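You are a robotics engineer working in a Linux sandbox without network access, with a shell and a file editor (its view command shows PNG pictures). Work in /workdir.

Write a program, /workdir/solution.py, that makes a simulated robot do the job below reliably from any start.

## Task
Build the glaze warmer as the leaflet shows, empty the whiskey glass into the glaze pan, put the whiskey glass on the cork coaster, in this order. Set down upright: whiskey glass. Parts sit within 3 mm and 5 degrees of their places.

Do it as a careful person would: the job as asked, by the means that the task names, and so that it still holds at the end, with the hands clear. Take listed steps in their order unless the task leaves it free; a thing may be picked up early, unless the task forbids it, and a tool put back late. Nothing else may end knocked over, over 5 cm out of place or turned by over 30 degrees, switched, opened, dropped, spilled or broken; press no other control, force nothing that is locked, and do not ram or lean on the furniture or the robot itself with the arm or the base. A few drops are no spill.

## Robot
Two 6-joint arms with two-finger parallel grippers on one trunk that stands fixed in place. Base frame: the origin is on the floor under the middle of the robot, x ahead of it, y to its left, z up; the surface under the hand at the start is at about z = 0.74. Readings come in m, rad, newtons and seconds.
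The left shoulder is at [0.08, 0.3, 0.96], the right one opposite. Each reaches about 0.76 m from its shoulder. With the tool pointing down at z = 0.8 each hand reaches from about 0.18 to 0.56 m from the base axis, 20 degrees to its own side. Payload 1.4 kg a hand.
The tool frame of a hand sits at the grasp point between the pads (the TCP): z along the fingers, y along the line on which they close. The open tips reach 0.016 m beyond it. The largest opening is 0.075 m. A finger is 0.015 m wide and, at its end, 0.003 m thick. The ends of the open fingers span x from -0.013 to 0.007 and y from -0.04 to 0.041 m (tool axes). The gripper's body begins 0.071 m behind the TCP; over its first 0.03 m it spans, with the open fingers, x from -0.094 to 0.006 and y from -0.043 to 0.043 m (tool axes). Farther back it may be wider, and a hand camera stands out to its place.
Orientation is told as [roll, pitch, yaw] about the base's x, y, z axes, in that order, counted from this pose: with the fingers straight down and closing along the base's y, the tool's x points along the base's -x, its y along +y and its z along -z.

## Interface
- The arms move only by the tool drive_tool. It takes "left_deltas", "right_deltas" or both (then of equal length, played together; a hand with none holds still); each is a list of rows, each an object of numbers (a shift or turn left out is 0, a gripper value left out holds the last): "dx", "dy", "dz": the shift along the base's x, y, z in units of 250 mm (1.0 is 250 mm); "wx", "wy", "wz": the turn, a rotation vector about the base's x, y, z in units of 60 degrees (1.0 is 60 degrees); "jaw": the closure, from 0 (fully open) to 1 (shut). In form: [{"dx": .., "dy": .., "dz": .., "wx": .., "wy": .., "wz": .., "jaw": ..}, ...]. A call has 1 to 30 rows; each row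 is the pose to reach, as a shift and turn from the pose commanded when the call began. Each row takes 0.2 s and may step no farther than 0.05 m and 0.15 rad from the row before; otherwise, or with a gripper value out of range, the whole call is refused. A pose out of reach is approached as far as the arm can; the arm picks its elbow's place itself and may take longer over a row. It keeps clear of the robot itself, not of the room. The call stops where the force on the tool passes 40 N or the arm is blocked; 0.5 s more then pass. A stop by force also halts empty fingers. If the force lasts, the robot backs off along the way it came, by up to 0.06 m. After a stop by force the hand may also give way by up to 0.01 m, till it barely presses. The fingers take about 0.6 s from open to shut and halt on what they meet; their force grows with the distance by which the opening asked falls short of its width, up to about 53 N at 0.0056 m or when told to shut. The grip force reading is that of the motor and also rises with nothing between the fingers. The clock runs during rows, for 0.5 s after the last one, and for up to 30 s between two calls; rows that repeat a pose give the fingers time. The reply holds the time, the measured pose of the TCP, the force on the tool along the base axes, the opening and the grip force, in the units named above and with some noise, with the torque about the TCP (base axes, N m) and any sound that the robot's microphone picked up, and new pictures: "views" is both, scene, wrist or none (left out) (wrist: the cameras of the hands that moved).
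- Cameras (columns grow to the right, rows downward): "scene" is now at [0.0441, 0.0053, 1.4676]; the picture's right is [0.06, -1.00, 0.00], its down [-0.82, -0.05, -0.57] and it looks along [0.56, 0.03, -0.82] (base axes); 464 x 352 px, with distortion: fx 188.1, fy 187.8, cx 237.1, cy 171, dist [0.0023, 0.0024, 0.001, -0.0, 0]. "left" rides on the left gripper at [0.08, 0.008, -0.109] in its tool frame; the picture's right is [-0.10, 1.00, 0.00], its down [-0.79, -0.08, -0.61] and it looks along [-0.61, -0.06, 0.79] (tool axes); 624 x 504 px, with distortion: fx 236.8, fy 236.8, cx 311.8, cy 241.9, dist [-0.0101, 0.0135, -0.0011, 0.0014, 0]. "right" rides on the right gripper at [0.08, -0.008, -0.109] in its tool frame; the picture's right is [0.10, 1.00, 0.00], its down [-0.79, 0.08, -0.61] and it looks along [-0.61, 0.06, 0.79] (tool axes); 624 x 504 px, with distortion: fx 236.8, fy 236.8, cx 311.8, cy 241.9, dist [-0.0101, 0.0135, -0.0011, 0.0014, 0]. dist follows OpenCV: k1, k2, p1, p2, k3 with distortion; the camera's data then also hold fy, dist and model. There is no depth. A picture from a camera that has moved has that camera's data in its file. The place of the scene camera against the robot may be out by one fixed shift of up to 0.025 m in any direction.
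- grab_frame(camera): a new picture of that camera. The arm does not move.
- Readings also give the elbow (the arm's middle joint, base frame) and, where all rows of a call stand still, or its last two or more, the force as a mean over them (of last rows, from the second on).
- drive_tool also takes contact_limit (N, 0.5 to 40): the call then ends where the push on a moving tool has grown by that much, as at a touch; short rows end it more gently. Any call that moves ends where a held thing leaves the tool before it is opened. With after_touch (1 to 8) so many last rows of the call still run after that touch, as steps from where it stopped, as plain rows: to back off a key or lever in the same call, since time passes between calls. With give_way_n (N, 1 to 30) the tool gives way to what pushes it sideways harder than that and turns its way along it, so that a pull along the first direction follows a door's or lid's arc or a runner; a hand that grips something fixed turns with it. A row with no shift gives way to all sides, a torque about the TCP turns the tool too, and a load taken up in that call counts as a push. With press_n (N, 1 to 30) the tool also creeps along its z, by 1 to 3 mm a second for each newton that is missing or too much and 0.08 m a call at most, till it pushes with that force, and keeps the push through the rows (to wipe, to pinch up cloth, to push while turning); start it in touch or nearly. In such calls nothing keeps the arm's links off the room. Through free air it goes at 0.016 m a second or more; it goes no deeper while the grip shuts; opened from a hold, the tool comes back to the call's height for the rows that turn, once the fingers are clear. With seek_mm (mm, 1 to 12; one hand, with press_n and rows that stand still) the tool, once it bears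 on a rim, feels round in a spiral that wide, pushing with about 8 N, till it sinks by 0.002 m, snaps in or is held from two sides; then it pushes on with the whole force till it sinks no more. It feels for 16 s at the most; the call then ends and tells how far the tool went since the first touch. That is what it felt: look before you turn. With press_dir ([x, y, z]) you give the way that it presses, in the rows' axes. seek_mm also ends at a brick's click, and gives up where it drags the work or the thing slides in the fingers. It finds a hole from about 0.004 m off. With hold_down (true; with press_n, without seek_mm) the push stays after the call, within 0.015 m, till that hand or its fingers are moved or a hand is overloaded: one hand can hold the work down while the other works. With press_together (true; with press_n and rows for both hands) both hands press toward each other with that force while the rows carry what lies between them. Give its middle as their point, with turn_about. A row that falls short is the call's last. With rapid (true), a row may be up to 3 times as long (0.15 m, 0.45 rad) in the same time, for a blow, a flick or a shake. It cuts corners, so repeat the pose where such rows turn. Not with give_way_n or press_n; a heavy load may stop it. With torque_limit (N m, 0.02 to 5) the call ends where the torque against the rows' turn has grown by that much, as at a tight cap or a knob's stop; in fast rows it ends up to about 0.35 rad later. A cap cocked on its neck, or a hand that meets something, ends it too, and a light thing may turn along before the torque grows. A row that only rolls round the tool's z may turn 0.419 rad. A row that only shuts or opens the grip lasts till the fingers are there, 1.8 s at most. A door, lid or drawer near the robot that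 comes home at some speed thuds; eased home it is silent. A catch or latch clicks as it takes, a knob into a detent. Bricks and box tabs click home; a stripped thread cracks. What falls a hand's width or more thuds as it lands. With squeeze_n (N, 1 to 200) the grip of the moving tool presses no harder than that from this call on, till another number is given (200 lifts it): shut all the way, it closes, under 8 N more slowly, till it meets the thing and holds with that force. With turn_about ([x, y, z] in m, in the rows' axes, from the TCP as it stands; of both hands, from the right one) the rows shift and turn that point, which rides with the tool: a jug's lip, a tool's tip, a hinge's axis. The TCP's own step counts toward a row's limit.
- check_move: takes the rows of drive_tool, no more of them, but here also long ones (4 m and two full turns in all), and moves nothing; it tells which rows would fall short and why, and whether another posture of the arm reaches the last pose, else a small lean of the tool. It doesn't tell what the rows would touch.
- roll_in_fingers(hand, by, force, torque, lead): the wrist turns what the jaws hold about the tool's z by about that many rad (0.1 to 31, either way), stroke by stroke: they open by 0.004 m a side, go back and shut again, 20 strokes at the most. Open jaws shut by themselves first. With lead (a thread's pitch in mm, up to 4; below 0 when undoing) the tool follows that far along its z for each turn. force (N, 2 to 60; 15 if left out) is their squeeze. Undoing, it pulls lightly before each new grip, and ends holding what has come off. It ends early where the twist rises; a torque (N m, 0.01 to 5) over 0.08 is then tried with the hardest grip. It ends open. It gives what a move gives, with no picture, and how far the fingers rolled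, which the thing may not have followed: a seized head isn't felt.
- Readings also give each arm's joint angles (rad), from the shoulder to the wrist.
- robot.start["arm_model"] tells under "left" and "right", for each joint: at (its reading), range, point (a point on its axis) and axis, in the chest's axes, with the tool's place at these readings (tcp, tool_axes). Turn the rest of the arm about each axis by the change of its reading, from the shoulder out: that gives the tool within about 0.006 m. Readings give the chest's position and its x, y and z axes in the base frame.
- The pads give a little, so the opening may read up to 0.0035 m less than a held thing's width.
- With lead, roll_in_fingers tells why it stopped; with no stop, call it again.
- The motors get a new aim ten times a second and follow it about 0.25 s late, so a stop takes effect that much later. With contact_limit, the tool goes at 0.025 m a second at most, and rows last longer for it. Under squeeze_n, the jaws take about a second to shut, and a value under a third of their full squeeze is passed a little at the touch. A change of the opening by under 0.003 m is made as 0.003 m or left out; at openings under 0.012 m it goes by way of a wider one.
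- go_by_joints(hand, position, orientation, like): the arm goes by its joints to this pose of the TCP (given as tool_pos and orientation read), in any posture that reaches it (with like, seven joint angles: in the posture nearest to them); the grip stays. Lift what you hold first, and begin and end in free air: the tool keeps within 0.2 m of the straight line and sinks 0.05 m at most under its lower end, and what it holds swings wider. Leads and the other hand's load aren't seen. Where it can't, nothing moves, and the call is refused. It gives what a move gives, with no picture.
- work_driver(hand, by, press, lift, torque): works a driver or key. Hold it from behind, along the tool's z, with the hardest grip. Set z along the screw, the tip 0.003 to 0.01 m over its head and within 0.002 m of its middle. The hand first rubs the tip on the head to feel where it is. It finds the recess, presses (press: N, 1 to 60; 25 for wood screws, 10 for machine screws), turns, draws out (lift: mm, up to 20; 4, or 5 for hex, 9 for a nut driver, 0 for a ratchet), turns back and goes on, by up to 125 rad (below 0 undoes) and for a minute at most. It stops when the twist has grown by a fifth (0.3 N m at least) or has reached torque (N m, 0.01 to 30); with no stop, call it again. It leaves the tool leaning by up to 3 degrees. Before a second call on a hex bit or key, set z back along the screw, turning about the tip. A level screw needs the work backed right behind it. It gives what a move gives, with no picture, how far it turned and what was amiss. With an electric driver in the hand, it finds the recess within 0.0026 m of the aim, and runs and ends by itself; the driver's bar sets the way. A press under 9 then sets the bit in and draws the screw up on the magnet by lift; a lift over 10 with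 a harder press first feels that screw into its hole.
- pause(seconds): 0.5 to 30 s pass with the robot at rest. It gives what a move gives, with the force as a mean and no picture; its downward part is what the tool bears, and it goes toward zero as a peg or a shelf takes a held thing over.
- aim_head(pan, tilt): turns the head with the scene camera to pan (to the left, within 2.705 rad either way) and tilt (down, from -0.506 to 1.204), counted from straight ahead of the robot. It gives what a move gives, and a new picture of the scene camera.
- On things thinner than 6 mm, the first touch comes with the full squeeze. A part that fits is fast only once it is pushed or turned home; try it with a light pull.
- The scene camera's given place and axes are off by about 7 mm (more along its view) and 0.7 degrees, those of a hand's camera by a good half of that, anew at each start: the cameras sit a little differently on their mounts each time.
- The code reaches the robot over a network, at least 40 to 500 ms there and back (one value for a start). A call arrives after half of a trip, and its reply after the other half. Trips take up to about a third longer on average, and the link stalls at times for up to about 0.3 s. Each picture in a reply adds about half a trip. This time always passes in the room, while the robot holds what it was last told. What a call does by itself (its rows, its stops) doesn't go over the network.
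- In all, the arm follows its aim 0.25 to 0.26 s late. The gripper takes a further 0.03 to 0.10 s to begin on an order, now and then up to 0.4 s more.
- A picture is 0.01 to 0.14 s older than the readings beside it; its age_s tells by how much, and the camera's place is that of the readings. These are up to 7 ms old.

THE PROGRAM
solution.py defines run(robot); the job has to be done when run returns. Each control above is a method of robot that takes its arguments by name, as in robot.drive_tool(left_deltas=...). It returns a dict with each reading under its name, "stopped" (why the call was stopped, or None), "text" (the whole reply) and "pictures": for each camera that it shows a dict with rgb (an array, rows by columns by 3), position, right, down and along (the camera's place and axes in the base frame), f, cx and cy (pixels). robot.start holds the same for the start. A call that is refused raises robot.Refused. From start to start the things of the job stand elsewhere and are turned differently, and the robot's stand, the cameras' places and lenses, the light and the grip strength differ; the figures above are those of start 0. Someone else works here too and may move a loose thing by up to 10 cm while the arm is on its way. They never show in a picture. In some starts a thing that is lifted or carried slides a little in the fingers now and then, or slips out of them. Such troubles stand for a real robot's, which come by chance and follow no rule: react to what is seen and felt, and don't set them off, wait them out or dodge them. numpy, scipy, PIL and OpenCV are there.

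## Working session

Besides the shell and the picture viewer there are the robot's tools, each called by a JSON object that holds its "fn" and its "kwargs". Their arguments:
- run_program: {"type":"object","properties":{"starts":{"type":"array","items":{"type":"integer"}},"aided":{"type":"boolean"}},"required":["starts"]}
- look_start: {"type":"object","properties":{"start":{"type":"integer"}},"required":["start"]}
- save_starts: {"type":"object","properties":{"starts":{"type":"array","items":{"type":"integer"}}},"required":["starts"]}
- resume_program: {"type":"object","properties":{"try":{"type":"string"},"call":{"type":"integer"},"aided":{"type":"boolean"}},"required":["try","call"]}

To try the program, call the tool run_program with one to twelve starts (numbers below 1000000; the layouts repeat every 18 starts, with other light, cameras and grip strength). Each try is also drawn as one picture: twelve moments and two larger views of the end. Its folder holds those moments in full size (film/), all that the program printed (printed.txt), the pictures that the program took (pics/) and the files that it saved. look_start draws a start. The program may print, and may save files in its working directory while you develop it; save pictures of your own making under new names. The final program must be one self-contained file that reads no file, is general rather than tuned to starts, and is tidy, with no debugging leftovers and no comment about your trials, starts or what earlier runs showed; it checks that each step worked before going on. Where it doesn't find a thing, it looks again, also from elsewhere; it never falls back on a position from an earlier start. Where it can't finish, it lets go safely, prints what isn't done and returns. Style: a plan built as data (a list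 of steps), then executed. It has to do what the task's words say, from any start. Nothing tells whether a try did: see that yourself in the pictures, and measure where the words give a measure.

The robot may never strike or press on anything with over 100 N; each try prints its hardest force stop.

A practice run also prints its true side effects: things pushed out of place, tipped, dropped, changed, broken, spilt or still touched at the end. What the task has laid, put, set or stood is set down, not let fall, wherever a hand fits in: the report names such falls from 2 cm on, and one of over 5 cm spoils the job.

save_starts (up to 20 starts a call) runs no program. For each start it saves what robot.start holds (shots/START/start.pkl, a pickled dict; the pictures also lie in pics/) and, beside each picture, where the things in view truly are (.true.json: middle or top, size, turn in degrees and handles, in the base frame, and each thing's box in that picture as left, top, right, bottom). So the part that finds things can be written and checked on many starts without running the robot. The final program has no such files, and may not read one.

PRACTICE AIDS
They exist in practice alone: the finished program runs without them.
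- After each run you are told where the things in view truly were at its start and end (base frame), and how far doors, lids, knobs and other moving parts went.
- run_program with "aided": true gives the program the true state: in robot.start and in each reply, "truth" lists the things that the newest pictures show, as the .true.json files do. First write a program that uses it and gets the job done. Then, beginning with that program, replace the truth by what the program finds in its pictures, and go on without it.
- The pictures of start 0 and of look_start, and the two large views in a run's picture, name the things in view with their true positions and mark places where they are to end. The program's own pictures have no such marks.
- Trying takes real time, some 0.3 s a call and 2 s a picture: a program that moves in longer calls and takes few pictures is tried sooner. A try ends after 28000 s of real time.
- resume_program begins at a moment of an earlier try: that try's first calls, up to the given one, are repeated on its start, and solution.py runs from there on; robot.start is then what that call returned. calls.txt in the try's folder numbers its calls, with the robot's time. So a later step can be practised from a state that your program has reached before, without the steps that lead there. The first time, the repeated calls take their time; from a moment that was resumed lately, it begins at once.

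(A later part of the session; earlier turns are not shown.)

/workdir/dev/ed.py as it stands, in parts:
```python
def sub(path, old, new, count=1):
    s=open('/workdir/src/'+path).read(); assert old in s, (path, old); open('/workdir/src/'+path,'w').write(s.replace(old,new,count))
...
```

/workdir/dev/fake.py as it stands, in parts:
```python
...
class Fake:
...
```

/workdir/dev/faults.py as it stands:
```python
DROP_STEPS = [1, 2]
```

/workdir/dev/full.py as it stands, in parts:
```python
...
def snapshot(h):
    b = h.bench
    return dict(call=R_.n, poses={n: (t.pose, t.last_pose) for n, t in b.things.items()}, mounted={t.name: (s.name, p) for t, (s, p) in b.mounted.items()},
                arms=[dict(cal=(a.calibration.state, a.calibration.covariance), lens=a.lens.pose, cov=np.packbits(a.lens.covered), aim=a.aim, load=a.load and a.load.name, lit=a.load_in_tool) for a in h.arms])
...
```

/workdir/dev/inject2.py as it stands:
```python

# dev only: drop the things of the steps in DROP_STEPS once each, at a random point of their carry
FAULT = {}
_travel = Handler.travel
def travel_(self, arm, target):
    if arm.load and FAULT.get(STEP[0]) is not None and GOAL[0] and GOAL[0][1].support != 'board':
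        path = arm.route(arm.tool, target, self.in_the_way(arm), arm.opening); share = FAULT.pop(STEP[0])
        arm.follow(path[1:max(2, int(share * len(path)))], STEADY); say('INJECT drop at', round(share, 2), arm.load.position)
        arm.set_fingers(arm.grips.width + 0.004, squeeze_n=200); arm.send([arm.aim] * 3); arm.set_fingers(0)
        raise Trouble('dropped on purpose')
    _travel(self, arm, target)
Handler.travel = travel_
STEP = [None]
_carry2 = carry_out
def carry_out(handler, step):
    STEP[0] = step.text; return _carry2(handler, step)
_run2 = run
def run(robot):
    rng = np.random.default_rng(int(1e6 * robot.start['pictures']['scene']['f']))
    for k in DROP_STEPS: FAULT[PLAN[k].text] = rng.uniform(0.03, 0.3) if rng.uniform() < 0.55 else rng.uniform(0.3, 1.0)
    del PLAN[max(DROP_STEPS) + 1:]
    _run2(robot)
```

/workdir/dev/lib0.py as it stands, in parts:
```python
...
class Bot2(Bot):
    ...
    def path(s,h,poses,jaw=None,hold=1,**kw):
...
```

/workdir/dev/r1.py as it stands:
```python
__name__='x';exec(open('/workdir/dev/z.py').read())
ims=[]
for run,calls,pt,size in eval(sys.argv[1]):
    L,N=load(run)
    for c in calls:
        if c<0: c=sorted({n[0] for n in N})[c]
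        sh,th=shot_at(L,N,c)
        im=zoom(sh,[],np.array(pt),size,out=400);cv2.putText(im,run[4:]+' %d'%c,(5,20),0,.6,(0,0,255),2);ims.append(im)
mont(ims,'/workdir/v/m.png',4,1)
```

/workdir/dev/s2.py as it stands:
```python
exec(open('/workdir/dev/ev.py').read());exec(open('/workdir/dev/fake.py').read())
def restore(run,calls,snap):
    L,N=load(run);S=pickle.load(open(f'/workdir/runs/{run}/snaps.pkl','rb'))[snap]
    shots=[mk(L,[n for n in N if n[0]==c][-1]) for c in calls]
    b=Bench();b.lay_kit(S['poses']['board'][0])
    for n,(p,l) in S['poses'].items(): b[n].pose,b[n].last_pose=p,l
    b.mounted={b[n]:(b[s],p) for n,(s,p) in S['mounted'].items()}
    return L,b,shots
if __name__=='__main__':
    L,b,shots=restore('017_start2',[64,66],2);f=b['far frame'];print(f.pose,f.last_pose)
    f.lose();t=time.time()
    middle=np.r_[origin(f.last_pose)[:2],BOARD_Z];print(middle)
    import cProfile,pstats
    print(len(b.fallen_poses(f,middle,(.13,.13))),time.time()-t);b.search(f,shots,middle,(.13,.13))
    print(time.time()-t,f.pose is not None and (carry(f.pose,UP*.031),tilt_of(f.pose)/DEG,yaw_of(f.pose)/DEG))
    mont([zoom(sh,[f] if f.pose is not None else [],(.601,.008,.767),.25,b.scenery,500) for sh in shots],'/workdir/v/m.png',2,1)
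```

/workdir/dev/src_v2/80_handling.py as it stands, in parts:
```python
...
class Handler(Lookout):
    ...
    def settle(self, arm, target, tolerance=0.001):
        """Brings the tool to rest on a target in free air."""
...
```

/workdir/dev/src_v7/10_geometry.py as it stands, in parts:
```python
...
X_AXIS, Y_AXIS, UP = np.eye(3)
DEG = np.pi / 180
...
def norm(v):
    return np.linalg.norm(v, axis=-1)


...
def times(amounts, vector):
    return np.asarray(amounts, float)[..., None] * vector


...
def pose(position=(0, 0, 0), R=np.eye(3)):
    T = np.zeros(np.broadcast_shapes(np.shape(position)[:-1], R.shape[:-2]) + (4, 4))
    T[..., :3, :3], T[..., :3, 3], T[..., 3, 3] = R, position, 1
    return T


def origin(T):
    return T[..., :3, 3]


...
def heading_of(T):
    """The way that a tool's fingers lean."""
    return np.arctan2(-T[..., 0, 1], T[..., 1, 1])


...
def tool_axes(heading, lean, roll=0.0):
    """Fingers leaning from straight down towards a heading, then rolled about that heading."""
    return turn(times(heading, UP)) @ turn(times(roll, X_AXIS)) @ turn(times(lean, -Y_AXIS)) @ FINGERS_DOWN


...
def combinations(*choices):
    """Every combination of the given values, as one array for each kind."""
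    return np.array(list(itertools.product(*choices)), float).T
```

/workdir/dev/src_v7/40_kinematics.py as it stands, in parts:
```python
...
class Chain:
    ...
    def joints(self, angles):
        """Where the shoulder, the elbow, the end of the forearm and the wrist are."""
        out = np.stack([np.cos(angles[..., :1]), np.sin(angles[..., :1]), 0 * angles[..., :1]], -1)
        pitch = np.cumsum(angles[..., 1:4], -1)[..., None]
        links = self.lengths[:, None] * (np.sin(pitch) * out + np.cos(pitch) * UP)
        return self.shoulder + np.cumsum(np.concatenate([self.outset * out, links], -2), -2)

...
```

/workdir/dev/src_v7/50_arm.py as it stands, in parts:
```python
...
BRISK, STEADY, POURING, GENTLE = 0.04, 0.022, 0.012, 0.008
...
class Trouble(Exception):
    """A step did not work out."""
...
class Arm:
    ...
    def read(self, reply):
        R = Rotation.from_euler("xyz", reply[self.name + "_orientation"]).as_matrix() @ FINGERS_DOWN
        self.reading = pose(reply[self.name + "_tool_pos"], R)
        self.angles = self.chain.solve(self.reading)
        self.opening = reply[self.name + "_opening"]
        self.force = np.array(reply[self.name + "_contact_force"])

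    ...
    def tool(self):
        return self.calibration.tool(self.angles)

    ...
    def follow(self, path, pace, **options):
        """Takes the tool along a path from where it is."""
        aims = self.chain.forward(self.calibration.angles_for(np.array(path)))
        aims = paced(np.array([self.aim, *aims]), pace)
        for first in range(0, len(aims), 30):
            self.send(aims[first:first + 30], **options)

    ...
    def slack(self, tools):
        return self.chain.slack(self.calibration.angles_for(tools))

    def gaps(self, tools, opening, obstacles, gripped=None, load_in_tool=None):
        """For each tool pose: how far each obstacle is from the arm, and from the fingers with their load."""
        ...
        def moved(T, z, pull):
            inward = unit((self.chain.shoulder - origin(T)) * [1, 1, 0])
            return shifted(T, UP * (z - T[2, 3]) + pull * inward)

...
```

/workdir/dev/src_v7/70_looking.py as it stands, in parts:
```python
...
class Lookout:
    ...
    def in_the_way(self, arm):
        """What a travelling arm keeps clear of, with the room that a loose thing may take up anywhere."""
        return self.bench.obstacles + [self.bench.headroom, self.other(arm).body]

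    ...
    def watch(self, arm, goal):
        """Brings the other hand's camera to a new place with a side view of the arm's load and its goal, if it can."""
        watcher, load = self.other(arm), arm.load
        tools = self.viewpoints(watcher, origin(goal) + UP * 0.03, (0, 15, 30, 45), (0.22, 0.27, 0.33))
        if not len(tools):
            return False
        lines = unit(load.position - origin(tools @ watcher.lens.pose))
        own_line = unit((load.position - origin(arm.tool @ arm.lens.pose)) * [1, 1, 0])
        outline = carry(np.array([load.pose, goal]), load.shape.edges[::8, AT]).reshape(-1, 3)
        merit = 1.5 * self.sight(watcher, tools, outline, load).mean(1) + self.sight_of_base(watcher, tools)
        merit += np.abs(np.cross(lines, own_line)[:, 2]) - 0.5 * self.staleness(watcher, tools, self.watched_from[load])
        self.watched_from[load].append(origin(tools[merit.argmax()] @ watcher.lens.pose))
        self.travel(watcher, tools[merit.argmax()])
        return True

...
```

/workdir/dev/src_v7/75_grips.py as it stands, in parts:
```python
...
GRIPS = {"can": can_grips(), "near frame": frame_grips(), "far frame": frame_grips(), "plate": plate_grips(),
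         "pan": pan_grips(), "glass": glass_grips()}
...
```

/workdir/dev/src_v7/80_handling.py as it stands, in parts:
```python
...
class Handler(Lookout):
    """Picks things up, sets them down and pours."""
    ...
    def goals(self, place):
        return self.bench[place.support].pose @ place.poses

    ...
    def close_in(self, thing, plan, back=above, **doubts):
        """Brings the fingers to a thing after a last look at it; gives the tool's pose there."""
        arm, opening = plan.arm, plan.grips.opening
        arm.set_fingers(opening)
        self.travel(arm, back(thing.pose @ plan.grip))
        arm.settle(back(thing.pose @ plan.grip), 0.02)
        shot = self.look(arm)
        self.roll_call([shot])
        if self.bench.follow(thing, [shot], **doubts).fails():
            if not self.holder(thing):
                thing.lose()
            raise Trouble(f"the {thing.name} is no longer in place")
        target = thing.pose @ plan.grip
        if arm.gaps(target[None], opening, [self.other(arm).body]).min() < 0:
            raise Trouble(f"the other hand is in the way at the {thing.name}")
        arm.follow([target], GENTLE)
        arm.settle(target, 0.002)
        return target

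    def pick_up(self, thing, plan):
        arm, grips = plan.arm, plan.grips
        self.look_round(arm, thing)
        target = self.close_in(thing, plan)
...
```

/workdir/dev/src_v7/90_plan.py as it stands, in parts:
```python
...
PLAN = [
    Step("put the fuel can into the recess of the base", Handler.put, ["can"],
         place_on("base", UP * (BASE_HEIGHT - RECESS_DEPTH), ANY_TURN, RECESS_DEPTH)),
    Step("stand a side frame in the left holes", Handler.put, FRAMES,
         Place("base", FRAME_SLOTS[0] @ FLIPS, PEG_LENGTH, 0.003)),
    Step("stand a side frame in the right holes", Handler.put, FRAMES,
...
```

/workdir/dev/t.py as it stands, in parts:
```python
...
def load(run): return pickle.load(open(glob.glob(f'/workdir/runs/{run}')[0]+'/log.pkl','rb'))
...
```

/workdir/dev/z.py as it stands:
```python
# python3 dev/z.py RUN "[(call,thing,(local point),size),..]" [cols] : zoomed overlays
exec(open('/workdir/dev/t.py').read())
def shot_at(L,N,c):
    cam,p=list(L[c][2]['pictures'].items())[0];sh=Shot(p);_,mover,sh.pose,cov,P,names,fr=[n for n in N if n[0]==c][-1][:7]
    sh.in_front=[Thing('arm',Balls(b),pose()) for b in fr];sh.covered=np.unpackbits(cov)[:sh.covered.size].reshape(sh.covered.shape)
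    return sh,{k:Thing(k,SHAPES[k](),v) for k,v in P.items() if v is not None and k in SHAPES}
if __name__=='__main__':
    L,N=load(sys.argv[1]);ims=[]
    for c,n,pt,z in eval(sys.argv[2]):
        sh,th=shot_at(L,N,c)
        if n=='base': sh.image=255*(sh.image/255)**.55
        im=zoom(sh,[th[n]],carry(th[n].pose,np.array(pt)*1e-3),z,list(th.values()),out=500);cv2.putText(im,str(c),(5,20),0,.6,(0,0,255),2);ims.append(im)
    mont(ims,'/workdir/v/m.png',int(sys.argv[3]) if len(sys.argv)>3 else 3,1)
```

```bash
cd /workdir; sed -n '/^\[6[5-9]\] search/,/^\[19[0-9]\]/p' runs/020_start73/dbg.txt | grep -E "ease|measured|seat|TROUBLE|fingers|far frame share" | sed -n '1,75p' | cut -c1-135
```

```text
[82]   fit [82] far frame share 0.79 of 84 (0.1 0.1 -0.2 mm, 0.1 0.1 -0.2 deg) sd (0.3 0.3 0.7 mm, 0.5 0.5 0.4 deg)
[83] fingers right 0.0359 0.1 [-0.3 -0.4 -0.1]
[85] ease right () err (0.4 -0.1 3.2 mm, -0.1 0.8 0.2 deg) F [ 0.9  0.7 -0.6]
[86]   fit [86] far frame share 0.85 of 96 (0.7 0.3 -0.3 mm, -0.1 -0.2 0.4 deg) sd (0.2 0.3 0.6 mm, 0.4 0.5 0.3 deg)
[86]   fit [86] far frame share 0.85 of 96 (0.7 0.3 -0.3 mm, -0.1 -0.2 0.4 deg) sd (0.2 0.3 0.6 mm, 0.4 0.5 0.3 deg)
[88] ease right () err (0.4 -0.1 1.2 mm, -0.1 -0.0 -0.2 deg) F [-0.2 -0.4  0.1]
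[89] ease right (1.5,) err (-2.1 0.2 0.3 mm, -0.1 0.3 -0.1 deg) F [-0.3 -0.3  0.9]
[90] fingers right 0.0144 58.5 [-0.4 -0.2  2. ]
[91] ease right (-3.0,) err (-3.5 -1.3 -1.8 mm, -0.5 0.8 0.0 deg) F [ 0.6 -0.3 -3. ]
[93]   fit [93] far frame share 0.74 of 78 (-0.3 0.1 -0.1 mm, 0.3 -0.4 -0.2 deg) sd (0.1 0.2 0.5 mm, 0.4 0.5 0.3 deg)
[93] measured 
[95]   fit [95] far frame share 0.56 of 80 (0.5 0.8 -1.9 mm, 2.7 1.5 1.1 deg) sd (0.2 0.5 0.5 mm, 0.5 0.5 0.4 deg)
[95]   fit [95] far frame share 0.57 of 80 (0.6 1.3 -2.3 mm, 3.1 1.6 1.3 deg) sd (0.1 0.6 0.7 mm, 0.7 0.6 0.4 deg)
[95] measured 
[96] fingers left 0.0300 0.1 [ 0.  -0.3 -0.3]
[98] ease left () err (-2.3 -0.5 -0.5 mm, 0.4 0.5 0.2 deg) F [-0.3  0.2  0.2]
[99]   fit [99] far frame share 0.79 of 20 (0.2 0.5 -1.2 mm, 0.1 0.7 0.3 deg) sd (4.9 4.6 2.1 mm, 0.7 0.8 1.8 deg)
[101] ease left () err (-2.0 -1.1 -0.5 mm, 0.1 0.2 0.2 deg) F [-1.1 -0.3  0.1]
[102] ease left () err (0.0 -1.3 1.6 mm, 0.1 0.0 0.1 deg) F [ 1.   0.7 -0.5]
[103] fingers left 0.0078 58.2 [0.5 1.5 0.1]
[104] fingers right 0.0355 0.0 [ 0.3 -0.6  0.3]
[106]   fit [106] far frame share 0.57 of 18 (0.3 -0.1 -0.5 mm, -0.1 -0.3 0.1 deg) sd (2.1 2.3 1.0 mm, 0.7 0.7 1.8 deg)
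[106] measured 
[106] -- seat far frame left grip z-lean 65
[110] ease left () (-13.5 8.9 22.7 mm, 2.7 3.8 -0.8 deg) F [-0.1  0.4 -2.8]
[111] ease left () (1.3 -1.2 55.6 mm, -0.0 -0.2 -0.0 deg) F [ 0.  -1.3 -2.6]
[112]   fit [112] far frame share 0.51 of 18 (0.2 0.3 0.0 mm, -0.0 0.0 0.1 deg) sd (2.5 0.4 2.0 mm, 0.5 1.9 0.4 deg)
[112] measured (0.7 -2.5 52.1 mm, 0.2 -0.2 -0.1 deg)
[113] ease left () (0.7 1.2 14.9 mm, -0.1 -0.1 0.1 deg) F [-0.2  0.9 -2.5]
[114]   fit [114] far frame share 0.58 of 18 (-0.1 -0.0 -0.0 mm, -0.2 0.2 0.1 deg) sd (2.2 0.4 2.0 mm, 0.4 1.8 0.4 deg)
[114] measured (1.2 2.2 15.0 mm, -0.3 0.1 0.1 deg)
[115] ease left () (-0.9 -0.0 16.0 mm, -0.2 0.1 -0.1 deg) F [ 0.1  0.1 -2.4]
[116] ease left () (4.9 -4.6 16.3 mm, -0.9 -1.6 0.0 deg) F [ 1.  -1.3 -1.3]
[118] ease left () (-0.5 1.0 14.6 mm, 0.3 -0.1 -0.0 deg) F [-0.3  0.  -3.1]
[119]   fit [119] far frame share 0.53 of 18 (-0.1 0.0 -0.0 mm, -0.1 0.1 0.0 deg) sd (2.2 0.4 2.0 mm, 0.4 1.8 0.4 deg)
[119] measured (-0.7 0.5 14.1 mm, 0.3 0.1 -0.0 deg)
[120] ease left () (-1.0 0.0 6.5 mm, 0.3 0.1 -0.1 deg) F [-2.   1.  -3.5]
[121] ease left (4.5,) (-0.4 1.2 4.5 mm, 0.1 -0.8 0.2 deg) F [-2.2  1.2  2.9]
[122]   fit [122] far frame share 0.47 of 17 (-0.4 0.2 -0.0 mm, 0.1 0.2 0.1 deg) sd (2.3 0.4 2.0 mm, 0.5 1.8 0.4 deg)
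[122] measured (-0.7 1.4 4.6 mm, 0.1 -0.6 0.3 deg)
[123] ease left (-4.5,) (-0.3 0.9 6.4 mm, -0.0 -0.6 0.2 deg) F [-0.5  0.3 -2.4]
[125] ease left () (-1.9 1.8 16.8 mm, -0.1 0.1 0.1 deg) F [-0.6 -0.3 -2.3]
[126] ease left () (-0.4 0.7 16.4 mm, 0.1 0.1 -0.1 deg) F [-0.7  0.5 -1.5]
[127]   fit [127] far frame share 0.55 of 18 (-0.2 -0.2 -0.0 mm, -0.2 0.2 0.0 deg) sd (2.2 0.3 2.0 mm, 0.4 1.8 0.4 deg)
[127] measured (-0.5 1.0 16.1 mm, -0.0 0.2 -0.2 deg)
[128] ease left () (0.2 0.8 14.0 mm, -0.2 0.2 -2.0 deg) F [ 0.2  0.  -3.1]
[129] ease left () (1.4 0.3 15.2 mm, 0.1 0.1 -1.7 deg) F [-0.5  0.5 -2.2]
[130] ease left () (6.4 -4.9 15.4 mm, -1.0 -1.5 -2.0 deg) F [-0.8  0.4 -1.5]
[132] ease left () (1.8 -0.0 15.3 mm, -0.0 -0.5 0.0 deg) F [ 0.6 -0.4 -2.8]
[133]   fit [133] far frame share 0.54 of 18 (-0.1 -0.0 -0.0 mm, -0.0 0.1 -0.0 deg) sd (2.2 0.4 2.0 mm, 0.4 1.8 0.4 deg)
[133] measured (1.3 -0.8 14.9 mm, -0.0 -0.3 -0.0 deg)
[134] ease left () (0.5 -0.3 16.4 mm, -0.1 0.2 -1.7 deg) F [-1.   1.1 -4. ]
[135] ease left () (0.4 0.4 14.4 mm, -0.2 -0.1 -1.6 deg) F [-0.9 -0.5 -0.9]
[136] ease left () (4.6 -2.1 14.3 mm, -0.6 -0.7 -1.5 deg) F [-2.9  3.2 -1.2]
[137] TROUBLE the far frame does not go into its place
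[138] -- seat far frame left grip z-lean 60
[140] ease left () (-2.9 3.8 39.8 mm, 0.9 1.0 0.1 deg) F [ 0.8 -1.9 -2.9]
[141]   fit [141] far frame share 0.58 of 18 (0.3 0.2 -0.0 mm, -0.0 -0.1 0.2 deg) sd (2.3 0.4 2.0 mm, 0.4 1.9 0.4 deg)
[141] measured (-2.5 3.2 38.9 mm, 1.0 0.9 0.2 deg)
[142] ease left () (-1.2 -0.1 19.8 mm, -0.2 -0.2 -0.1 deg) F [-0.6  0.8 -2.6]
[143] ease left () (0.2 0.1 15.9 mm, -0.1 0.1 0.1 deg) F [ 1.  -0.5 -2.7]
[144]   fit [144] far frame share 0.54 of 18 (-0.1 -0.2 0.0 mm, -0.1 0.0 -0.2 deg) sd (2.2 0.3 2.0 mm, 0.4 1.8 0.4 deg)
[144] measured (-0.1 0.4 15.9 mm, -0.1 0.1 -0.1 deg)
[145] ease left () (0.9 -1.0 13.5 mm, -0.4 -0.7 0.1 deg) F [-0.7  0.1 -1.9]
[147] ease left () (-1.0 0.6 15.7 mm, 0.1 0.1 0.0 deg) F [-1.9  1.4 -2.7]
[148]   fit [148] far frame share 0.54 of 18 (-0.2 -0.1 -0.0 mm, -0.0 0.1 -0.1 deg) sd (2.2 0.4 2.0 mm, 0.4 1.8 0.4 deg)
[148] measured (-1.3 0.6 16.1 mm, 0.1 0.2 0.0 deg)
[149] ease left () (0.4 0.6 16.5 mm, -0.0 -0.0 0.1 deg) F [-0.4  0.1 -2. ]
[150] ease left () (3.9 -4.6 14.7 mm, -0.8 -1.4 0.0 deg) F [-2.1  1.2 -1.2]
[152] ease left () (-0.6 0.9 13.2 mm, 0.2 0.1 -0.0 deg) F [-0.4 -1.4 -3.1]
[153]   fit [153] far frame share 0.53 of 18 (-0.3 0.1 0.0 mm, 0.0 0.2 0.0 deg) sd (2.2 0.4 2.0 mm, 0.4 1.8 0.4 deg)
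[153] measured (-0.9 0.4 12.6 mm, 0.3 0.3 -0.0 deg)
[154] ease left () (1.1 1.1 16.3 mm, -0.2 -0.2 0.0 deg) F [ 0.   0.5 -3.1]
[155] ease left () (3.2 -1.6 14.3 mm, -0.6 -0.9 -0.2 deg) F [-1.4  2.  -2.4]
[157] ease left () (0.9 -1.2 19.7 mm, -0.1 -0.1 -0.1 deg) F [-2.1  1.5 -3.1]
```

```bash
cd /workdir; export OMP_NUM_THREADS=1 OPENBLAS_NUM_THREADS=1; cat > dev/r8.py <<'E'
# true place of a thing over the calls: RUN NAME [first last]
import sys,pickle
L,N=pickle.load(open(f'/workdir/runs/{sys.argv[1]}/log.pkl','rb'));prev=None
for i,(n,k,r) in enumerate(L):
    if len(sys.argv)>3 and not int(sys.argv[3])<=i<=int(sys.argv[4]): continue
    v=[(o['centre'],o['yaw'],o['tilt']) for o in r.get('truth',[]) if sys.argv[2] in o['name']]
    if v and v!=prev: print(i,r['time_s'],v)
    prev=v or prev
E
python3 dev/r8.py 020_start77 can 0 36; python3 dev/r8.py 020_start79 glass; python3 - <<'E'
import pickle
L,N=pickle.load(open('/workdir/runs/020_start74/log.pkl','rb'));print(L[62][2]['text'][:400])
L,N=pickle.load(open('/workdir/runs/020_start77/log.pkl','rb'))
for c in range(19,26): print(c,L[c][2]['time_s'],L[c][2]['right_tool_pos'],L[c][2]['right_contact_force'],len(L[c][1]['right_deltas']))
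E
python3 dev/r1.py "[('020_start77',[20,30],(.427,.018,.78),.2),('020_start79',[137,139],(.43,0,.78),.3)]" 2>&1 | tail -1
```

```text
0 0.0 [([0.427, 0.018, 0.772], 92.0, 0)]
21 80.7 [([0.382, -0.016, 0.772], 88.0, 0)]
23 87.0 [([0.382, -0.017, 0.772], 88.0, 0)]
24 90.1 [([0.382, -0.017, 0.772], 89.0, 0)]
25 93.1 [([0.378, -0.018, 0.772], 87.0, 0)]
26 94.8 [([0.334, -0.025, 0.772], 88.0, 0)]
0 0.0 [([0.422, 0.025, 0.792], -105.0, 0)]
130 343.4 [([0.428, 0.036, 0.792], -98.0, 0)]
time_s: 177.8
left_tool_pos: [0.283, 0.5268, 0.9681]
left_orientation: [-0.036, -0.319, 0.7]
left_contact_force: [0.6, 0.5, -0.7]
left_wrist_torque: [-0.01, -0.01, 0.01]
left_opening: 0.0749
left_grasp_force: 0.0
left_joint angles: [-0.817, 0.051, 0.0, 1.813, 0.963, 1.497, -0.112]
left_elbow: [0.083, 0.3239, 1.2241]
right_tool_pos: [0.4625, -0.2394, 0.9619]
right_orientation: [0.052, -0.958, 1.553
19 75.8 [0.4259, 0.0217, 0.8785] [-0.8, 0.5, -0.7] 12
20 76.8 [0.426, 0.0217, 0.8785] [-0.4, -1.5, 0.1] 1
21 80.7 [0.4313, 0.0295, 0.8023] [0.4, 0.0, 1.9] 13
22 83.8 [0.431, 0.0312, 0.8008] [0.5, 0.8, 3.3] 12
23 87.0 [0.4301, 0.0311, 0.7989] [-0.3, 0.6, 3.9] 12
24 90.1 [0.4302, 0.0307, 0.7977] [1.2, 1.4, 5.8] 12
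25 93.1 [0.4209, 0.0171, 0.7757] [0.2, 0.4, 1.7] 2
```

```bash
cd /workdir; export OMP_NUM_THREADS=1; cat > dev/r9.py <<'E'
# jumps of loose things that no hand touched
import glob,pickle,os,sys,numpy as np
for d in sorted(glob.glob('/workdir/runs/'+sys.argv[1])):
    if not os.path.exists(d+'/log.pkl'): continue
    L=pickle.load(open(d+'/log.pkl','rb'))[0];prev={};moved=set()
    for i,(n,k,r) in enumerate(L):
        for o in r.get('truth',[]):
            nm=o['name'].split()[-1]
            if nm not in('can','pan','glass','coaster','base','plate') or nm in moved: continue
            c=np.array(o['centre'])
            if nm in prev and np.linalg.norm(c-prev[nm][1])>.008:
                moved.add(nm);j,p=prev[nm]
                if abs(c[2]-p[2])<.004 or np.linalg.norm((c-p)[:2])>.02:
                    ds=lambda q:min(np.linalg.norm(np.array(L[q][2][h+'_tool_pos'])-p) for h in('left','right'))
                    print(os.path.basename(d),nm,'calls',j,i,'by',np.round((c-p)*1e3).astype(int),'tcp dist',[round(ds(q),3) for q in range(max(j,i-3),i+1)],'min before %.3f'%min(ds(q) for q in range(j+1)))
            prev[nm]=(i,c)
E
python3 dev/r9.py "0[12][0-9]*" | cut -c1-170
```

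```text
011_start4 pan calls 89 90 by [ 17 -44   0] tcp dist [np.float64(0.138), np.float64(0.115)] min before 0.136
014_start11 can calls 25 26 by [-17  -2  -1] tcp dist [np.float64(0.029), np.float64(0.112)] min before 0.027
016_start16 pan calls 3 4 by [48 33 -1] tcp dist [np.float64(0.198), np.float64(0.288)] min before 0.174
016_start16 plate calls 127 128 by [-9 -4 -1] tcp dist [np.float64(0.056), np.float64(0.101)] min before 0.055
017_start4 can calls 20 21 by [ 58 -47   0] tcp dist [np.float64(0.102), np.float64(0.019)] min before 0.102
018_start80 pan calls 150 151 by [44 31  0] tcp dist [np.float64(0.251), np.float64(0.145)] min before 0.124
019_start72 can calls 28 29 by [-53   9   0] tcp dist [np.float64(0.179), np.float64(0.183)] min before 0.156
019_start80 coaster calls 190 191 by [  0 -21   9] tcp dist [np.float64(0.055), np.float64(0.018)] min before 0.055
020_start77 can calls 20 21 by [-45 -34   0] tcp dist [np.float64(0.107), np.float64(0.033)] min before 0.107
020_start79 glass calls 129 130 by [ 6 11  0] tcp dist [np.float64(0.215), np.float64(0.218)] min before 0.133
```

```bash
cd /workdir; export OMP_NUM_THREADS=1 OPENBLAS_NUM_THREADS=1; python3 - <<'E'
exec(open('/workdir/dev/ed.py').read())
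sub('80_handling.py','''        arm.settle(target, 0.002)
        return target
''','''        arm.settle(target, 0.002)
        if norm(origin(arm.tool) - origin(target)) > 0.006:
            arm.follow([back(target)], GENTLE)
            raise Trouble(f"the {arm.name} hand was held up at the {thing.name}")
        return target
''')
E
cat >> dev/s2.py <<'E'
def revive(run,snap):
    """A Handler on a fake robot in the state of a snapshot."""
    L,b,_=restore(run,[],snap);S=pickle.load(open(f'/workdir/runs/{run}/snaps.pkl','rb'))[snap]
    r=Fake(0);r.start=L[0][2];j=Handler(r);j.bench=b;r.state={k:v for k,v in L[S['call']][2].items() if k!='pictures'};r.state['stopped']=None
    for a,s in zip(j.arms,S['arms']):
        a.calibration.state,a.calibration.covariance=s['cal'];a.read(r.state);a.aim=s['aim']
        if s['load']: a.load,a.load_in_tool,a.grips=b[s['load']],s['lit'],GRIPS[s['load']][0]
    return L,j
E
cat > dev/r10.py <<'E'
__name__='x';exec(open('/workdir/dev/s2.py').read())
S=pickle.load(open('/workdir/runs/020_start73/snaps.pkl','rb'));print([s['call'] for s in S])
L,j=revive('020_start73',3);r,l=j.arms;goal=j.goals(PLAN[1].place)[0]
print(origin(l.tool),heading_of(l.tool)/DEG,np.arccos(-l.tool[2,2])/DEG,l.angles,l.chain.joints(l.angles))
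mid=origin(goal)+UP*.03
heading, lean, slant, distance = combinations(np.arange(-105, 106, 15) * DEG, np.array((0,15,30,45,60)) * DEG, np.array([5, 18, 30]) * DEG, (.22,.27,.33,.4))
R = tool_axes(heading, lean);los = np.einsum("nij,nj->ni", R, np.c_[-np.sin(slant), 0 * slant, np.cos(slant)])
tools = pose(mid - times(distance, los) - R @ origin(r.lens.pose), R);ok=r.slack(tools)>.12;print(ok.sum())
g=r.gaps(tools[ok],r.opening,j.in_the_way(r)).min(2);names=[t.name for t in j.in_the_way(r)]
for k in np.argsort(-np.minimum(g.min(1)-.02,g[:,-1]-.06))[:8]: print((np.array([heading,lean,slant])[:,ok][:,k]/DEG).round(),distance[ok][k],names[g[k].argmin()],g[k].min().round(3),g[k,-1].round(3))
E
python3 dev/r10.py; grep -c "" /dev/null; for r in runs/01[789]*/dbg.txt runs/020*/dbg.txt; do awk -v r=$r '/-- seat/{name=$4" "$5" "$6; s=1; next} s&&/fit \[/&&/share/&&!/camera/{ if($0 ~ /fit \[[0-9]+\] /) print r, name; s=0}' $r; done | sed 's/runs.//; s/.dbg.txt//' | tr '\n' ';'
```

```text
[2, 44, 60, 137, 163, 195, 212, 233]
[ 0.6069 -0.0679  0.8357] -1.4240096867822736 61.41672112516262 [-0.744   1.1332  0.7187  0.315  -0.6248 -0.3742] [[ 0.0749  0.2865  0.96  ]
 [ 0.2508  0.1245  1.0718]
 [ 0.4291 -0.0396  1.0019]
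 [ 0.4742 -0.0811  0.9603]]
255
[75. 60.  5.] 0.4 headroom 0.101 0.139
[75. 45. 18.] 0.4 headroom 0.106 0.129
[60. 60.  5.] 0.4 headroom 0.101 0.116
[60. 45. 18.] 0.4 headroom 0.106 0.108
[75. 30. 30.] 0.4 headroom 0.089 0.098
[45. 60.  5.] 0.4 left arm 0.097 0.097
[45. 45. 18.] 0.4 left arm 0.09 0.09
[60. 30. 30.] 0.4 left arm 0.076 0.076
0
017_start14 far frame left;017_start14 glass left grip;018_start73 glass right grip;018_start79 pan left grip;018_start80 pan left grip;020_start72 far frame left;020_start72 near frame right;020_start73 far frame right;020_start73 far frame left;020_start73 far frame left;020_start73 far frame left;020_start73 near frame right;020_start73 near frame right;020_start74 far frame right;020_start74 near frame right;020_start75 far frame right;020_start75 near frame right;020_start76 far frame right;020_start76 near frame right;020_start77 far frame right;020_start77 near frame right;020_start78 far frame right;020_start78 near frame right;020_start79 far frame right;020_start79 near frame left;
```

```bash
cd /workdir; export OMP_NUM_THREADS=1 OPENBLAS_NUM_THREADS=1; python3 - <<'E'
exec(open('/workdir/dev/ed.py').read())
sub('70_looking.py','(0, 15, 30, 45), (0.22, 0.27, 0.33))','(0, 15, 30, 45), (0.22, 0.27, 0.33, 0.4))')
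E
echo "DROP_STEPS = [0, 3]" > dev/faults.py; ./build.sh dev/full.py dev/faults.py dev/inject2.py
```

```text
(no output)
```

{"fn": "run_program", "kwargs": {"starts": [9,10,11,12,13,14,15,16], "aided": true}}

```text
start 9: the program ran to its end; ended at 540 s after 209 calls; force stops 0; side effects: none; picture: runs/021_start9/film.png
truly, at the start (base frame, m): fuel can middle [0.436, -0.18, 0.772], turned 86.0 degrees; side frame middle [0.408, -0.315, 0.797], turned 0.0 degrees; side frame middle [0.456, -0.315, 0.797], turned 0.0 degrees; top plate middle [0.612, -0.32, 0.774], turned -90.0 degrees; glaze pan middle [0.583, 0.18, 0.787], turned 41.0 degrees; whiskey glass middle [0.376, -0.091, 0.792], turned -118.0 degrees; cork coaster middle [0.389, 0.111, 0.755], turned 103.0 degrees; white prep board middle [0.542, -0.135, 0.754], turned -90.0 degrees; warmer base middle [0.602, -0.135, 0.76], turned -90.0 degrees
truly, at the end (base frame, m): fuel can middle [0.602, -0.136, 0.778], turned 141.0 degrees; side frame middle [0.601, -0.196, 0.8], turned 90.0 degrees; side frame middle [0.602, -0.074, 0.8], turned 90.0 degrees; top plate middle [0.601, -0.135, 0.837], turned -90.0 degrees; glaze pan middle [0.583, 0.181, 0.787], turned 41.0 degrees; whiskey glass middle [0.376, -0.091, 0.792], turned -118.0 degrees; cork coaster middle [0.389, 0.111, 0.755], turned 103.0 degrees
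Trouble trying to put the fuel can into the recess of the base: [25] the right hand was held up at the can
Trouble trying to put the fuel can into the recess of the base: [28] no longer in place: can
Trouble trying to put the fuel can into the recess of the base: [50] dropped on purpose
Trouble trying to lay the top plate on the frames' pegs: [169] dropped on purpose
calls 209 sim time 539.9 cpu 94.2

start 10: the program ran to its end; ended at 707 s after 229 calls; force stops 0; side effects: none; picture: runs/021_start10/film.png
truly, at the start (base frame, m): fuel can middle [0.385, -0.041, 0.772], turned -46.0 degrees; side frame middle [0.408, -0.165, 0.797], turned 0.0 degrees; side frame middle [0.456, -0.165, 0.797], turned 0.0 degrees; top plate middle [0.612, -0.17, 0.774], turned -90.0 degrees; glaze pan middle [0.568, 0.2, 0.794], turned -180.0 degrees; whiskey glass middle [0.414, 0.057, 0.792], turned -175.0 degrees; cork coaster middle [0.42, 0.247, 0.755], turned -90.0 degrees; white prep board middle [0.542, 0.015, 0.754], turned -90.0 degrees; warmer base middle [0.602, 0.015, 0.76], turned -90.0 degrees
truly, at the end (base frame, m): fuel can middle [0.602, 0.014, 0.778], turned -66.0 degrees; side frame middle [0.601, 0.075, 0.8], turned 90.0 degrees; side frame middle [0.602, -0.045, 0.8], turned -90.0 degrees; top plate middle [0.56, -0.186, 0.769], turned -89.0 degrees; glaze pan middle [0.567, 0.169, 0.794], turned -179.0 degrees; whiskey glass middle [0.414, 0.057, 0.792], turned -175.0 degrees; cork coaster middle [0.42, 0.247, 0.755], turned -90.0 degrees
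Trouble trying to put the fuel can into the recess of the base: [31] dropped on purpose
   [89] STOPPED stopped in row 9 (left hand): the held thing left the tool; the commanded pose is now the measured one
Trouble trying to stand a side frame in the left holes: [89] the left hand was stopped: stopped in row 9 (left hand): the held thing left the tool; the commanded pose is now the measured one
   [110] STOPPED stopped in row 8 (left hand): the held thing left the tool; the commanded pose is now the measured one
Trouble trying to stand a side frame in the left holes: [110] the left hand was stopped: stopped in row 8 (left hand): the held thing left the tool; the commanded pose is now the measured one
   [201] OUT OF REACH
Trouble trying to lay the top plate on the frames' pegs: [220] dropped on purpose
Trouble trying to lay the top plate on the frames' pegs: [228] no hand can take the plate where it has to go
Trouble trying to lay the top plate on the frames' pegs: [228] no hand can take the plate where it has to go
Trouble trying to lay the top plate on the frames' pegs: [228] no hand can take the plate where it has to go
Trouble trying to lay the top plate on the frames' pegs: [228] no hand can take the plate where it has to go
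Trouble trying to lay the top plate on the frames' pegs: [228] no hand can take the plate where it has to go
Not done: lay the top plate on the frames' pegs
calls 229 sim time 706.6 cpu 154.3

start 11: the program ran to its end; ended at 682 s after 259 calls; force stops 0; side effects: none; picture: runs/021_start11/film.png
truly, at the start (base frame, m): fuel can middle [0.298, -0.167, 0.772], turned 94.0 degrees; side frame middle [0.308, -0.265, 0.797], turned 0.0 degrees; side frame middle [0.356, -0.265, 0.797], turned 0.0 degrees; top plate middle [0.512, -0.27, 0.774], turned -90.0 degrees; glaze pan middle [0.468, 0.1, 0.794], turned -180.0 degrees; whiskey glass middle [0.327, 0.015, 0.792], turned -90.0 degrees; cork coaster middle [0.287, 0.112, 0.755], turned -70.0 degrees; white prep board middle [0.442, -0.085, 0.754], turned -90.0 degrees; warmer base middle [0.502, -0.085, 0.76], turned -90.0 degrees; glaze warmer leaflet middle [0.743, -0.085, 0.873], turned -88.0 degrees
truly, at the end (base frame, m): fuel can middle [0.501, -0.086, 0.778], turned 98.0 degrees; side frame middle [0.501, -0.145, 0.8], turned 90.0 degrees; side frame middle [0.502, -0.025, 0.8], turned -90.0 degrees; top plate middle [0.502, -0.085, 0.837], turned -90.0 degrees; glaze pan middle [0.468, 0.1, 0.794], turned 180.0 degrees; whiskey glass middle [0.327, 0.015, 0.792], turned -90.0 degrees; cork coaster middle [0.287, 0.112, 0.755], turned -70.0 degrees
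Trouble trying to put the fuel can into the recess of the base: [31] dropped on purpose
   [90] STOPPED stopped in row 7 (right hand): the held thing left the tool; the commanded pose is now the measured one
Trouble trying to stand a side frame in the left holes: [90] the right hand was stopped: stopped in row 7 (right hand): the held thing left the tool; the commanded pose is now the measured one
   [142] STOPPED stopped in row 7 (right hand): the held thing left the tool; the commanded pose is now the measured one
Trouble trying to stand a side frame in the right holes: [142] the right hand was stopped: stopped in row 7 (right hand): the held thing left the tool; the commanded pose is now the measured one
Trouble trying to lay the top plate on the frames' pegs: [216] dropped on purpose
calls 259 sim time 681.8 cpu 114.7

start 12: the program ran to its end; ended at 593 s after 193 calls; force stops 0; side effects: none; picture: runs/021_start12/film.png
truly, at the start (base frame, m): fuel can middle [0.226, -0.118, 0.772], turned -164.0 degrees; side frame middle [0.258, -0.315, 0.797], turned 0.0 degrees; side frame middle [0.306, -0.315, 0.797], turned 0.0 degrees; top plate middle [0.462, -0.32, 0.774], turned -90.0 degrees; glaze pan middle [0.418, 0.05, 0.794], turned -180.0 degrees; whiskey glass middle [0.227, 0.003, 0.792], turned -150.0 degrees; cork coaster middle [0.27, 0.097, 0.755], turned -90.0 degrees; white prep board middle [0.392, -0.135, 0.754], turned -90.0 degrees; warmer base middle [0.452, -0.135, 0.76], turned -90.0 degrees; glaze warmer leaflet middle [0.709, -0.105, 0.873], turned -84.0 degrees
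truly, at the end (base frame, m): fuel can middle [0.453, -0.135, 0.778], turned -50.0 degrees; side frame middle [0.451, -0.195, 0.8], turned 90.0 degrees; side frame middle [0.451, -0.075, 0.8], turned 90.0 degrees; top plate middle [0.452, -0.134, 0.837], turned -90.0 degrees; glaze pan middle [0.361, 0.081, 0.794], turned -178.0 degrees; whiskey glass middle [0.227, 0.003, 0.792], turned -150.0 degrees; cork coaster middle [0.27, 0.097, 0.755], turned -90.0 degrees
Trouble trying to put the fuel can into the recess of the base: [32] dropped on purpose
Trouble trying to lay the top plate on the frames' pegs: [151] dropped on purpose
calls 193 sim time 592.4 cpu 110.3

start 13: the program ran to its end; ended at 1258 s after 291 calls; force stops 0; side effects: none; picture: runs/021_start13/film.png
truly, at the start (base frame, m): fuel can middle [0.275, -0.139, 0.772], turned -134.0 degrees; side frame middle [0.308, -0.265, 0.797], turned 0.0 degrees; side frame middle [0.356, -0.265, 0.797], turned 0.0 degrees; top plate middle [0.512, -0.27, 0.774], turned -90.0 degrees; glaze pan middle [0.468, 0.1, 0.794], turned -180.0 degrees; whiskey glass middle [0.281, 0.046, 0.792], turned -109.0 degrees; cork coaster middle [0.32, 0.147, 0.755], turned -90.0 degrees; white prep board middle [0.442, -0.085, 0.754], turned -90.0 degrees; warmer base middle [0.502, -0.085, 0.76], turned -90.0 degrees; glaze warmer leaflet middle [0.738, -0.087, 0.873], turned -91.0 degrees
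truly, at the end (base frame, m): fuel can middle [0.501, -0.088, 0.781], turned -124.0 degrees; side frame middle [0.501, -0.147, 0.8], turned -90.0 degrees; side frame middle [0.502, -0.017, 0.8], turned -90.0 degrees; top plate middle [0.499, -0.089, 0.812], turned -90.0 degrees; glaze pan middle [0.468, 0.1, 0.794], turned -180.0 degrees; whiskey glass middle [0.281, 0.046, 0.792], turned -109.0 degrees; cork coaster middle [0.32, 0.147, 0.755], turned -90.0 degrees
Trouble trying to put the fuel can into the recess of the base: [31] dropped on purpose
Trouble trying to lay the top plate on the frames' pegs: [159] dropped on purpose
Trouble trying to lay the top plate on the frames' pegs: [186] not found: plate
Trouble trying to lay the top plate on the frames' pegs: [212] not found: plate
Trouble trying to lay the top plate on the frames' pegs: [238] not found: plate
Trouble trying to lay the top plate on the frames' pegs: [264] not found: plate
Trouble trying to lay the top plate on the frames' pegs: [290] not found: plate
Not done: lay the top plate on the frames' pegs
calls 291 sim time 1257.9 cpu 1370.9

start 14: the program ran to its end; ended at 644 s after 238 calls; force stops 0; side effects: none; picture: runs/021_start14/film.png
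truly, at the start (base frame, m): fuel can middle [0.349, -0.049, 0.772], turned 129.0 degrees; side frame middle [0.358, -0.165, 0.797], turned 0.0 degrees; side frame middle [0.406, -0.165, 0.797], turned 0.0 degrees; top plate middle [0.562, -0.17, 0.774], turned -90.0 degrees; glaze pan middle [0.542, 0.289, 0.794], turned 77.0 degrees; whiskey glass middle [0.343, 0.107, 0.792], turned 144.0 degrees; cork coaster middle [0.37, 0.247, 0.755], turned -90.0 degrees; white prep board middle [0.492, 0.015, 0.754], turned -90.0 degrees; warmer base middle [0.552, 0.015, 0.76], turned -90.0 degrees
truly, at the end (base frame, m): fuel can middle [0.552, 0.015, 0.778], turned 118.0 degrees; side frame middle [0.552, -0.045, 0.8], turned -90.0 degrees; side frame middle [0.552, 0.075, 0.8], turned 90.0 degrees; top plate middle [0.551, 0.014, 0.837], turned -90.0 degrees; glaze pan middle [0.542, 0.289, 0.794], turned 77.0 degrees; whiskey glass middle [0.343, 0.107, 0.792], turned 144.0 degrees; cork coaster middle [0.37, 0.247, 0.755], turned -90.0 degrees
Trouble trying to put the fuel can into the recess of the base: [33] dropped on purpose
   [57] STOPPED stopped in row 9 (left hand): the held thing left the tool; the commanded pose is now the measured one
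Trouble trying to put the fuel can into the recess of the base: [57] the left hand was stopped: stopped in row 9 (left hand): the held thing left the tool; the commanded pose is now the measured one
Trouble trying to lay the top plate on the frames' pegs: [195] dropped on purpose
calls 238 sim time 643.9 cpu 82.6

start 15: the program ran to its end; ended at 596 s after 214 calls; force stops 0; side effects: none; picture: runs/021_start15/film.png
truly, at the start (base frame, m): fuel can middle [0.456, -0.054, 0.772], turned -113.0 degrees; side frame middle [0.408, -0.165, 0.797], turned 0.0 degrees; side frame middle [0.456, -0.165, 0.797], turned 0.0 degrees; top plate middle [0.612, -0.17, 0.774], turned -90.0 degrees; glaze pan middle [0.568, 0.2, 0.794], turned -180.0 degrees; whiskey glass middle [0.382, 0.071, 0.792], turned -102.0 degrees; cork coaster middle [0.389, 0.217, 0.755], turned 66.0 degrees; white prep board middle [0.542, 0.015, 0.754], turned -90.0 degrees; warmer base middle [0.602, 0.015, 0.76], turned -90.0 degrees
truly, at the end (base frame, m): fuel can middle [0.602, 0.015, 0.778], turned 2.0 degrees; side frame middle [0.603, -0.045, 0.8], turned -90.0 degrees; side frame middle [0.602, 0.075, 0.8], turned 90.0 degrees; top plate middle [0.603, 0.014, 0.837], turned -90.0 degrees; glaze pan middle [0.568, 0.2, 0.794], turned -180.0 degrees; whiskey glass middle [0.382, 0.071, 0.792], turned -102.0 degrees; cork coaster middle [0.389, 0.217, 0.755], turned 66.0 degrees
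Trouble trying to put the fuel can into the recess of the base: [32] dropped on purpose
Trouble trying to stand a side frame in the right holes: [111] no longer in place: glass
Trouble trying to lay the top plate on the frames' pegs: [169] dropped on purpose
calls 214 sim time 595.6 cpu 103.2

start 16: the program ran to its end; ended at 653 s after 242 calls; force stops 0; side effects: none; picture: runs/021_start16/film.png
truly, at the start (base frame, m): fuel can middle [0.501, 0.094, 0.772], turned 20.0 degrees; side frame middle [0.358, -0.215, 0.797], turned 0.0 degrees; side frame middle [0.406, -0.215, 0.797], turned 0.0 degrees; top plate middle [0.562, -0.22, 0.774], turned -90.0 degrees; glaze pan middle [0.54, 0.289, 0.784], turned 105.0 degrees; whiskey glass middle [0.377, 0.065, 0.792], turned -90.0 degrees; cork coaster middle [0.37, 0.197, 0.755], turned -90.0 degrees; white prep board middle [0.492, -0.035, 0.754], turned -90.0 degrees; warmer base middle [0.552, -0.035, 0.76], turned -90.0 degrees
truly, at the end (base frame, m): fuel can middle [0.553, -0.036, 0.778], turned 17.0 degrees; side frame middle [0.552, -0.095, 0.8], turned -90.0 degrees; side frame middle [0.552, 0.025, 0.8], turned -89.0 degrees; top plate middle [0.552, -0.035, 0.837], turned -90.0 degrees; glaze pan middle [0.54, 0.29, 0.784], turned 104.0 degrees; whiskey glass middle [0.377, 0.065, 0.792], turned -90.0 degrees; cork coaster middle [0.37, 0.197, 0.755], turned -90.0 degrees
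   [26] STOPPED stopped in row 9 (left hand): the held thing left the tool; the commanded pose is now the measured one
Trouble trying to put the fuel can into the recess of the base: [26] the left hand was stopped: stopped in row 9 (left hand): the held thing left the tool; the commanded pose is now the measured one
Trouble trying to put the fuel can into the recess of the base: [50] dropped on purpose
   [144] STOPPED stopped in row 5 (right hand): the held thing left the tool; the commanded pose is now the measured one
Trouble trying to stand a side frame in the right holes: [144] the right hand was stopped: stopped in row 5 (right hand): the held thing left the tool; the commanded pose is now the measured one
Trouble trying to lay the top plate on the frames' pegs: [200] dropped on purpose
calls 242 sim time 652.8 cpu 88.3
```

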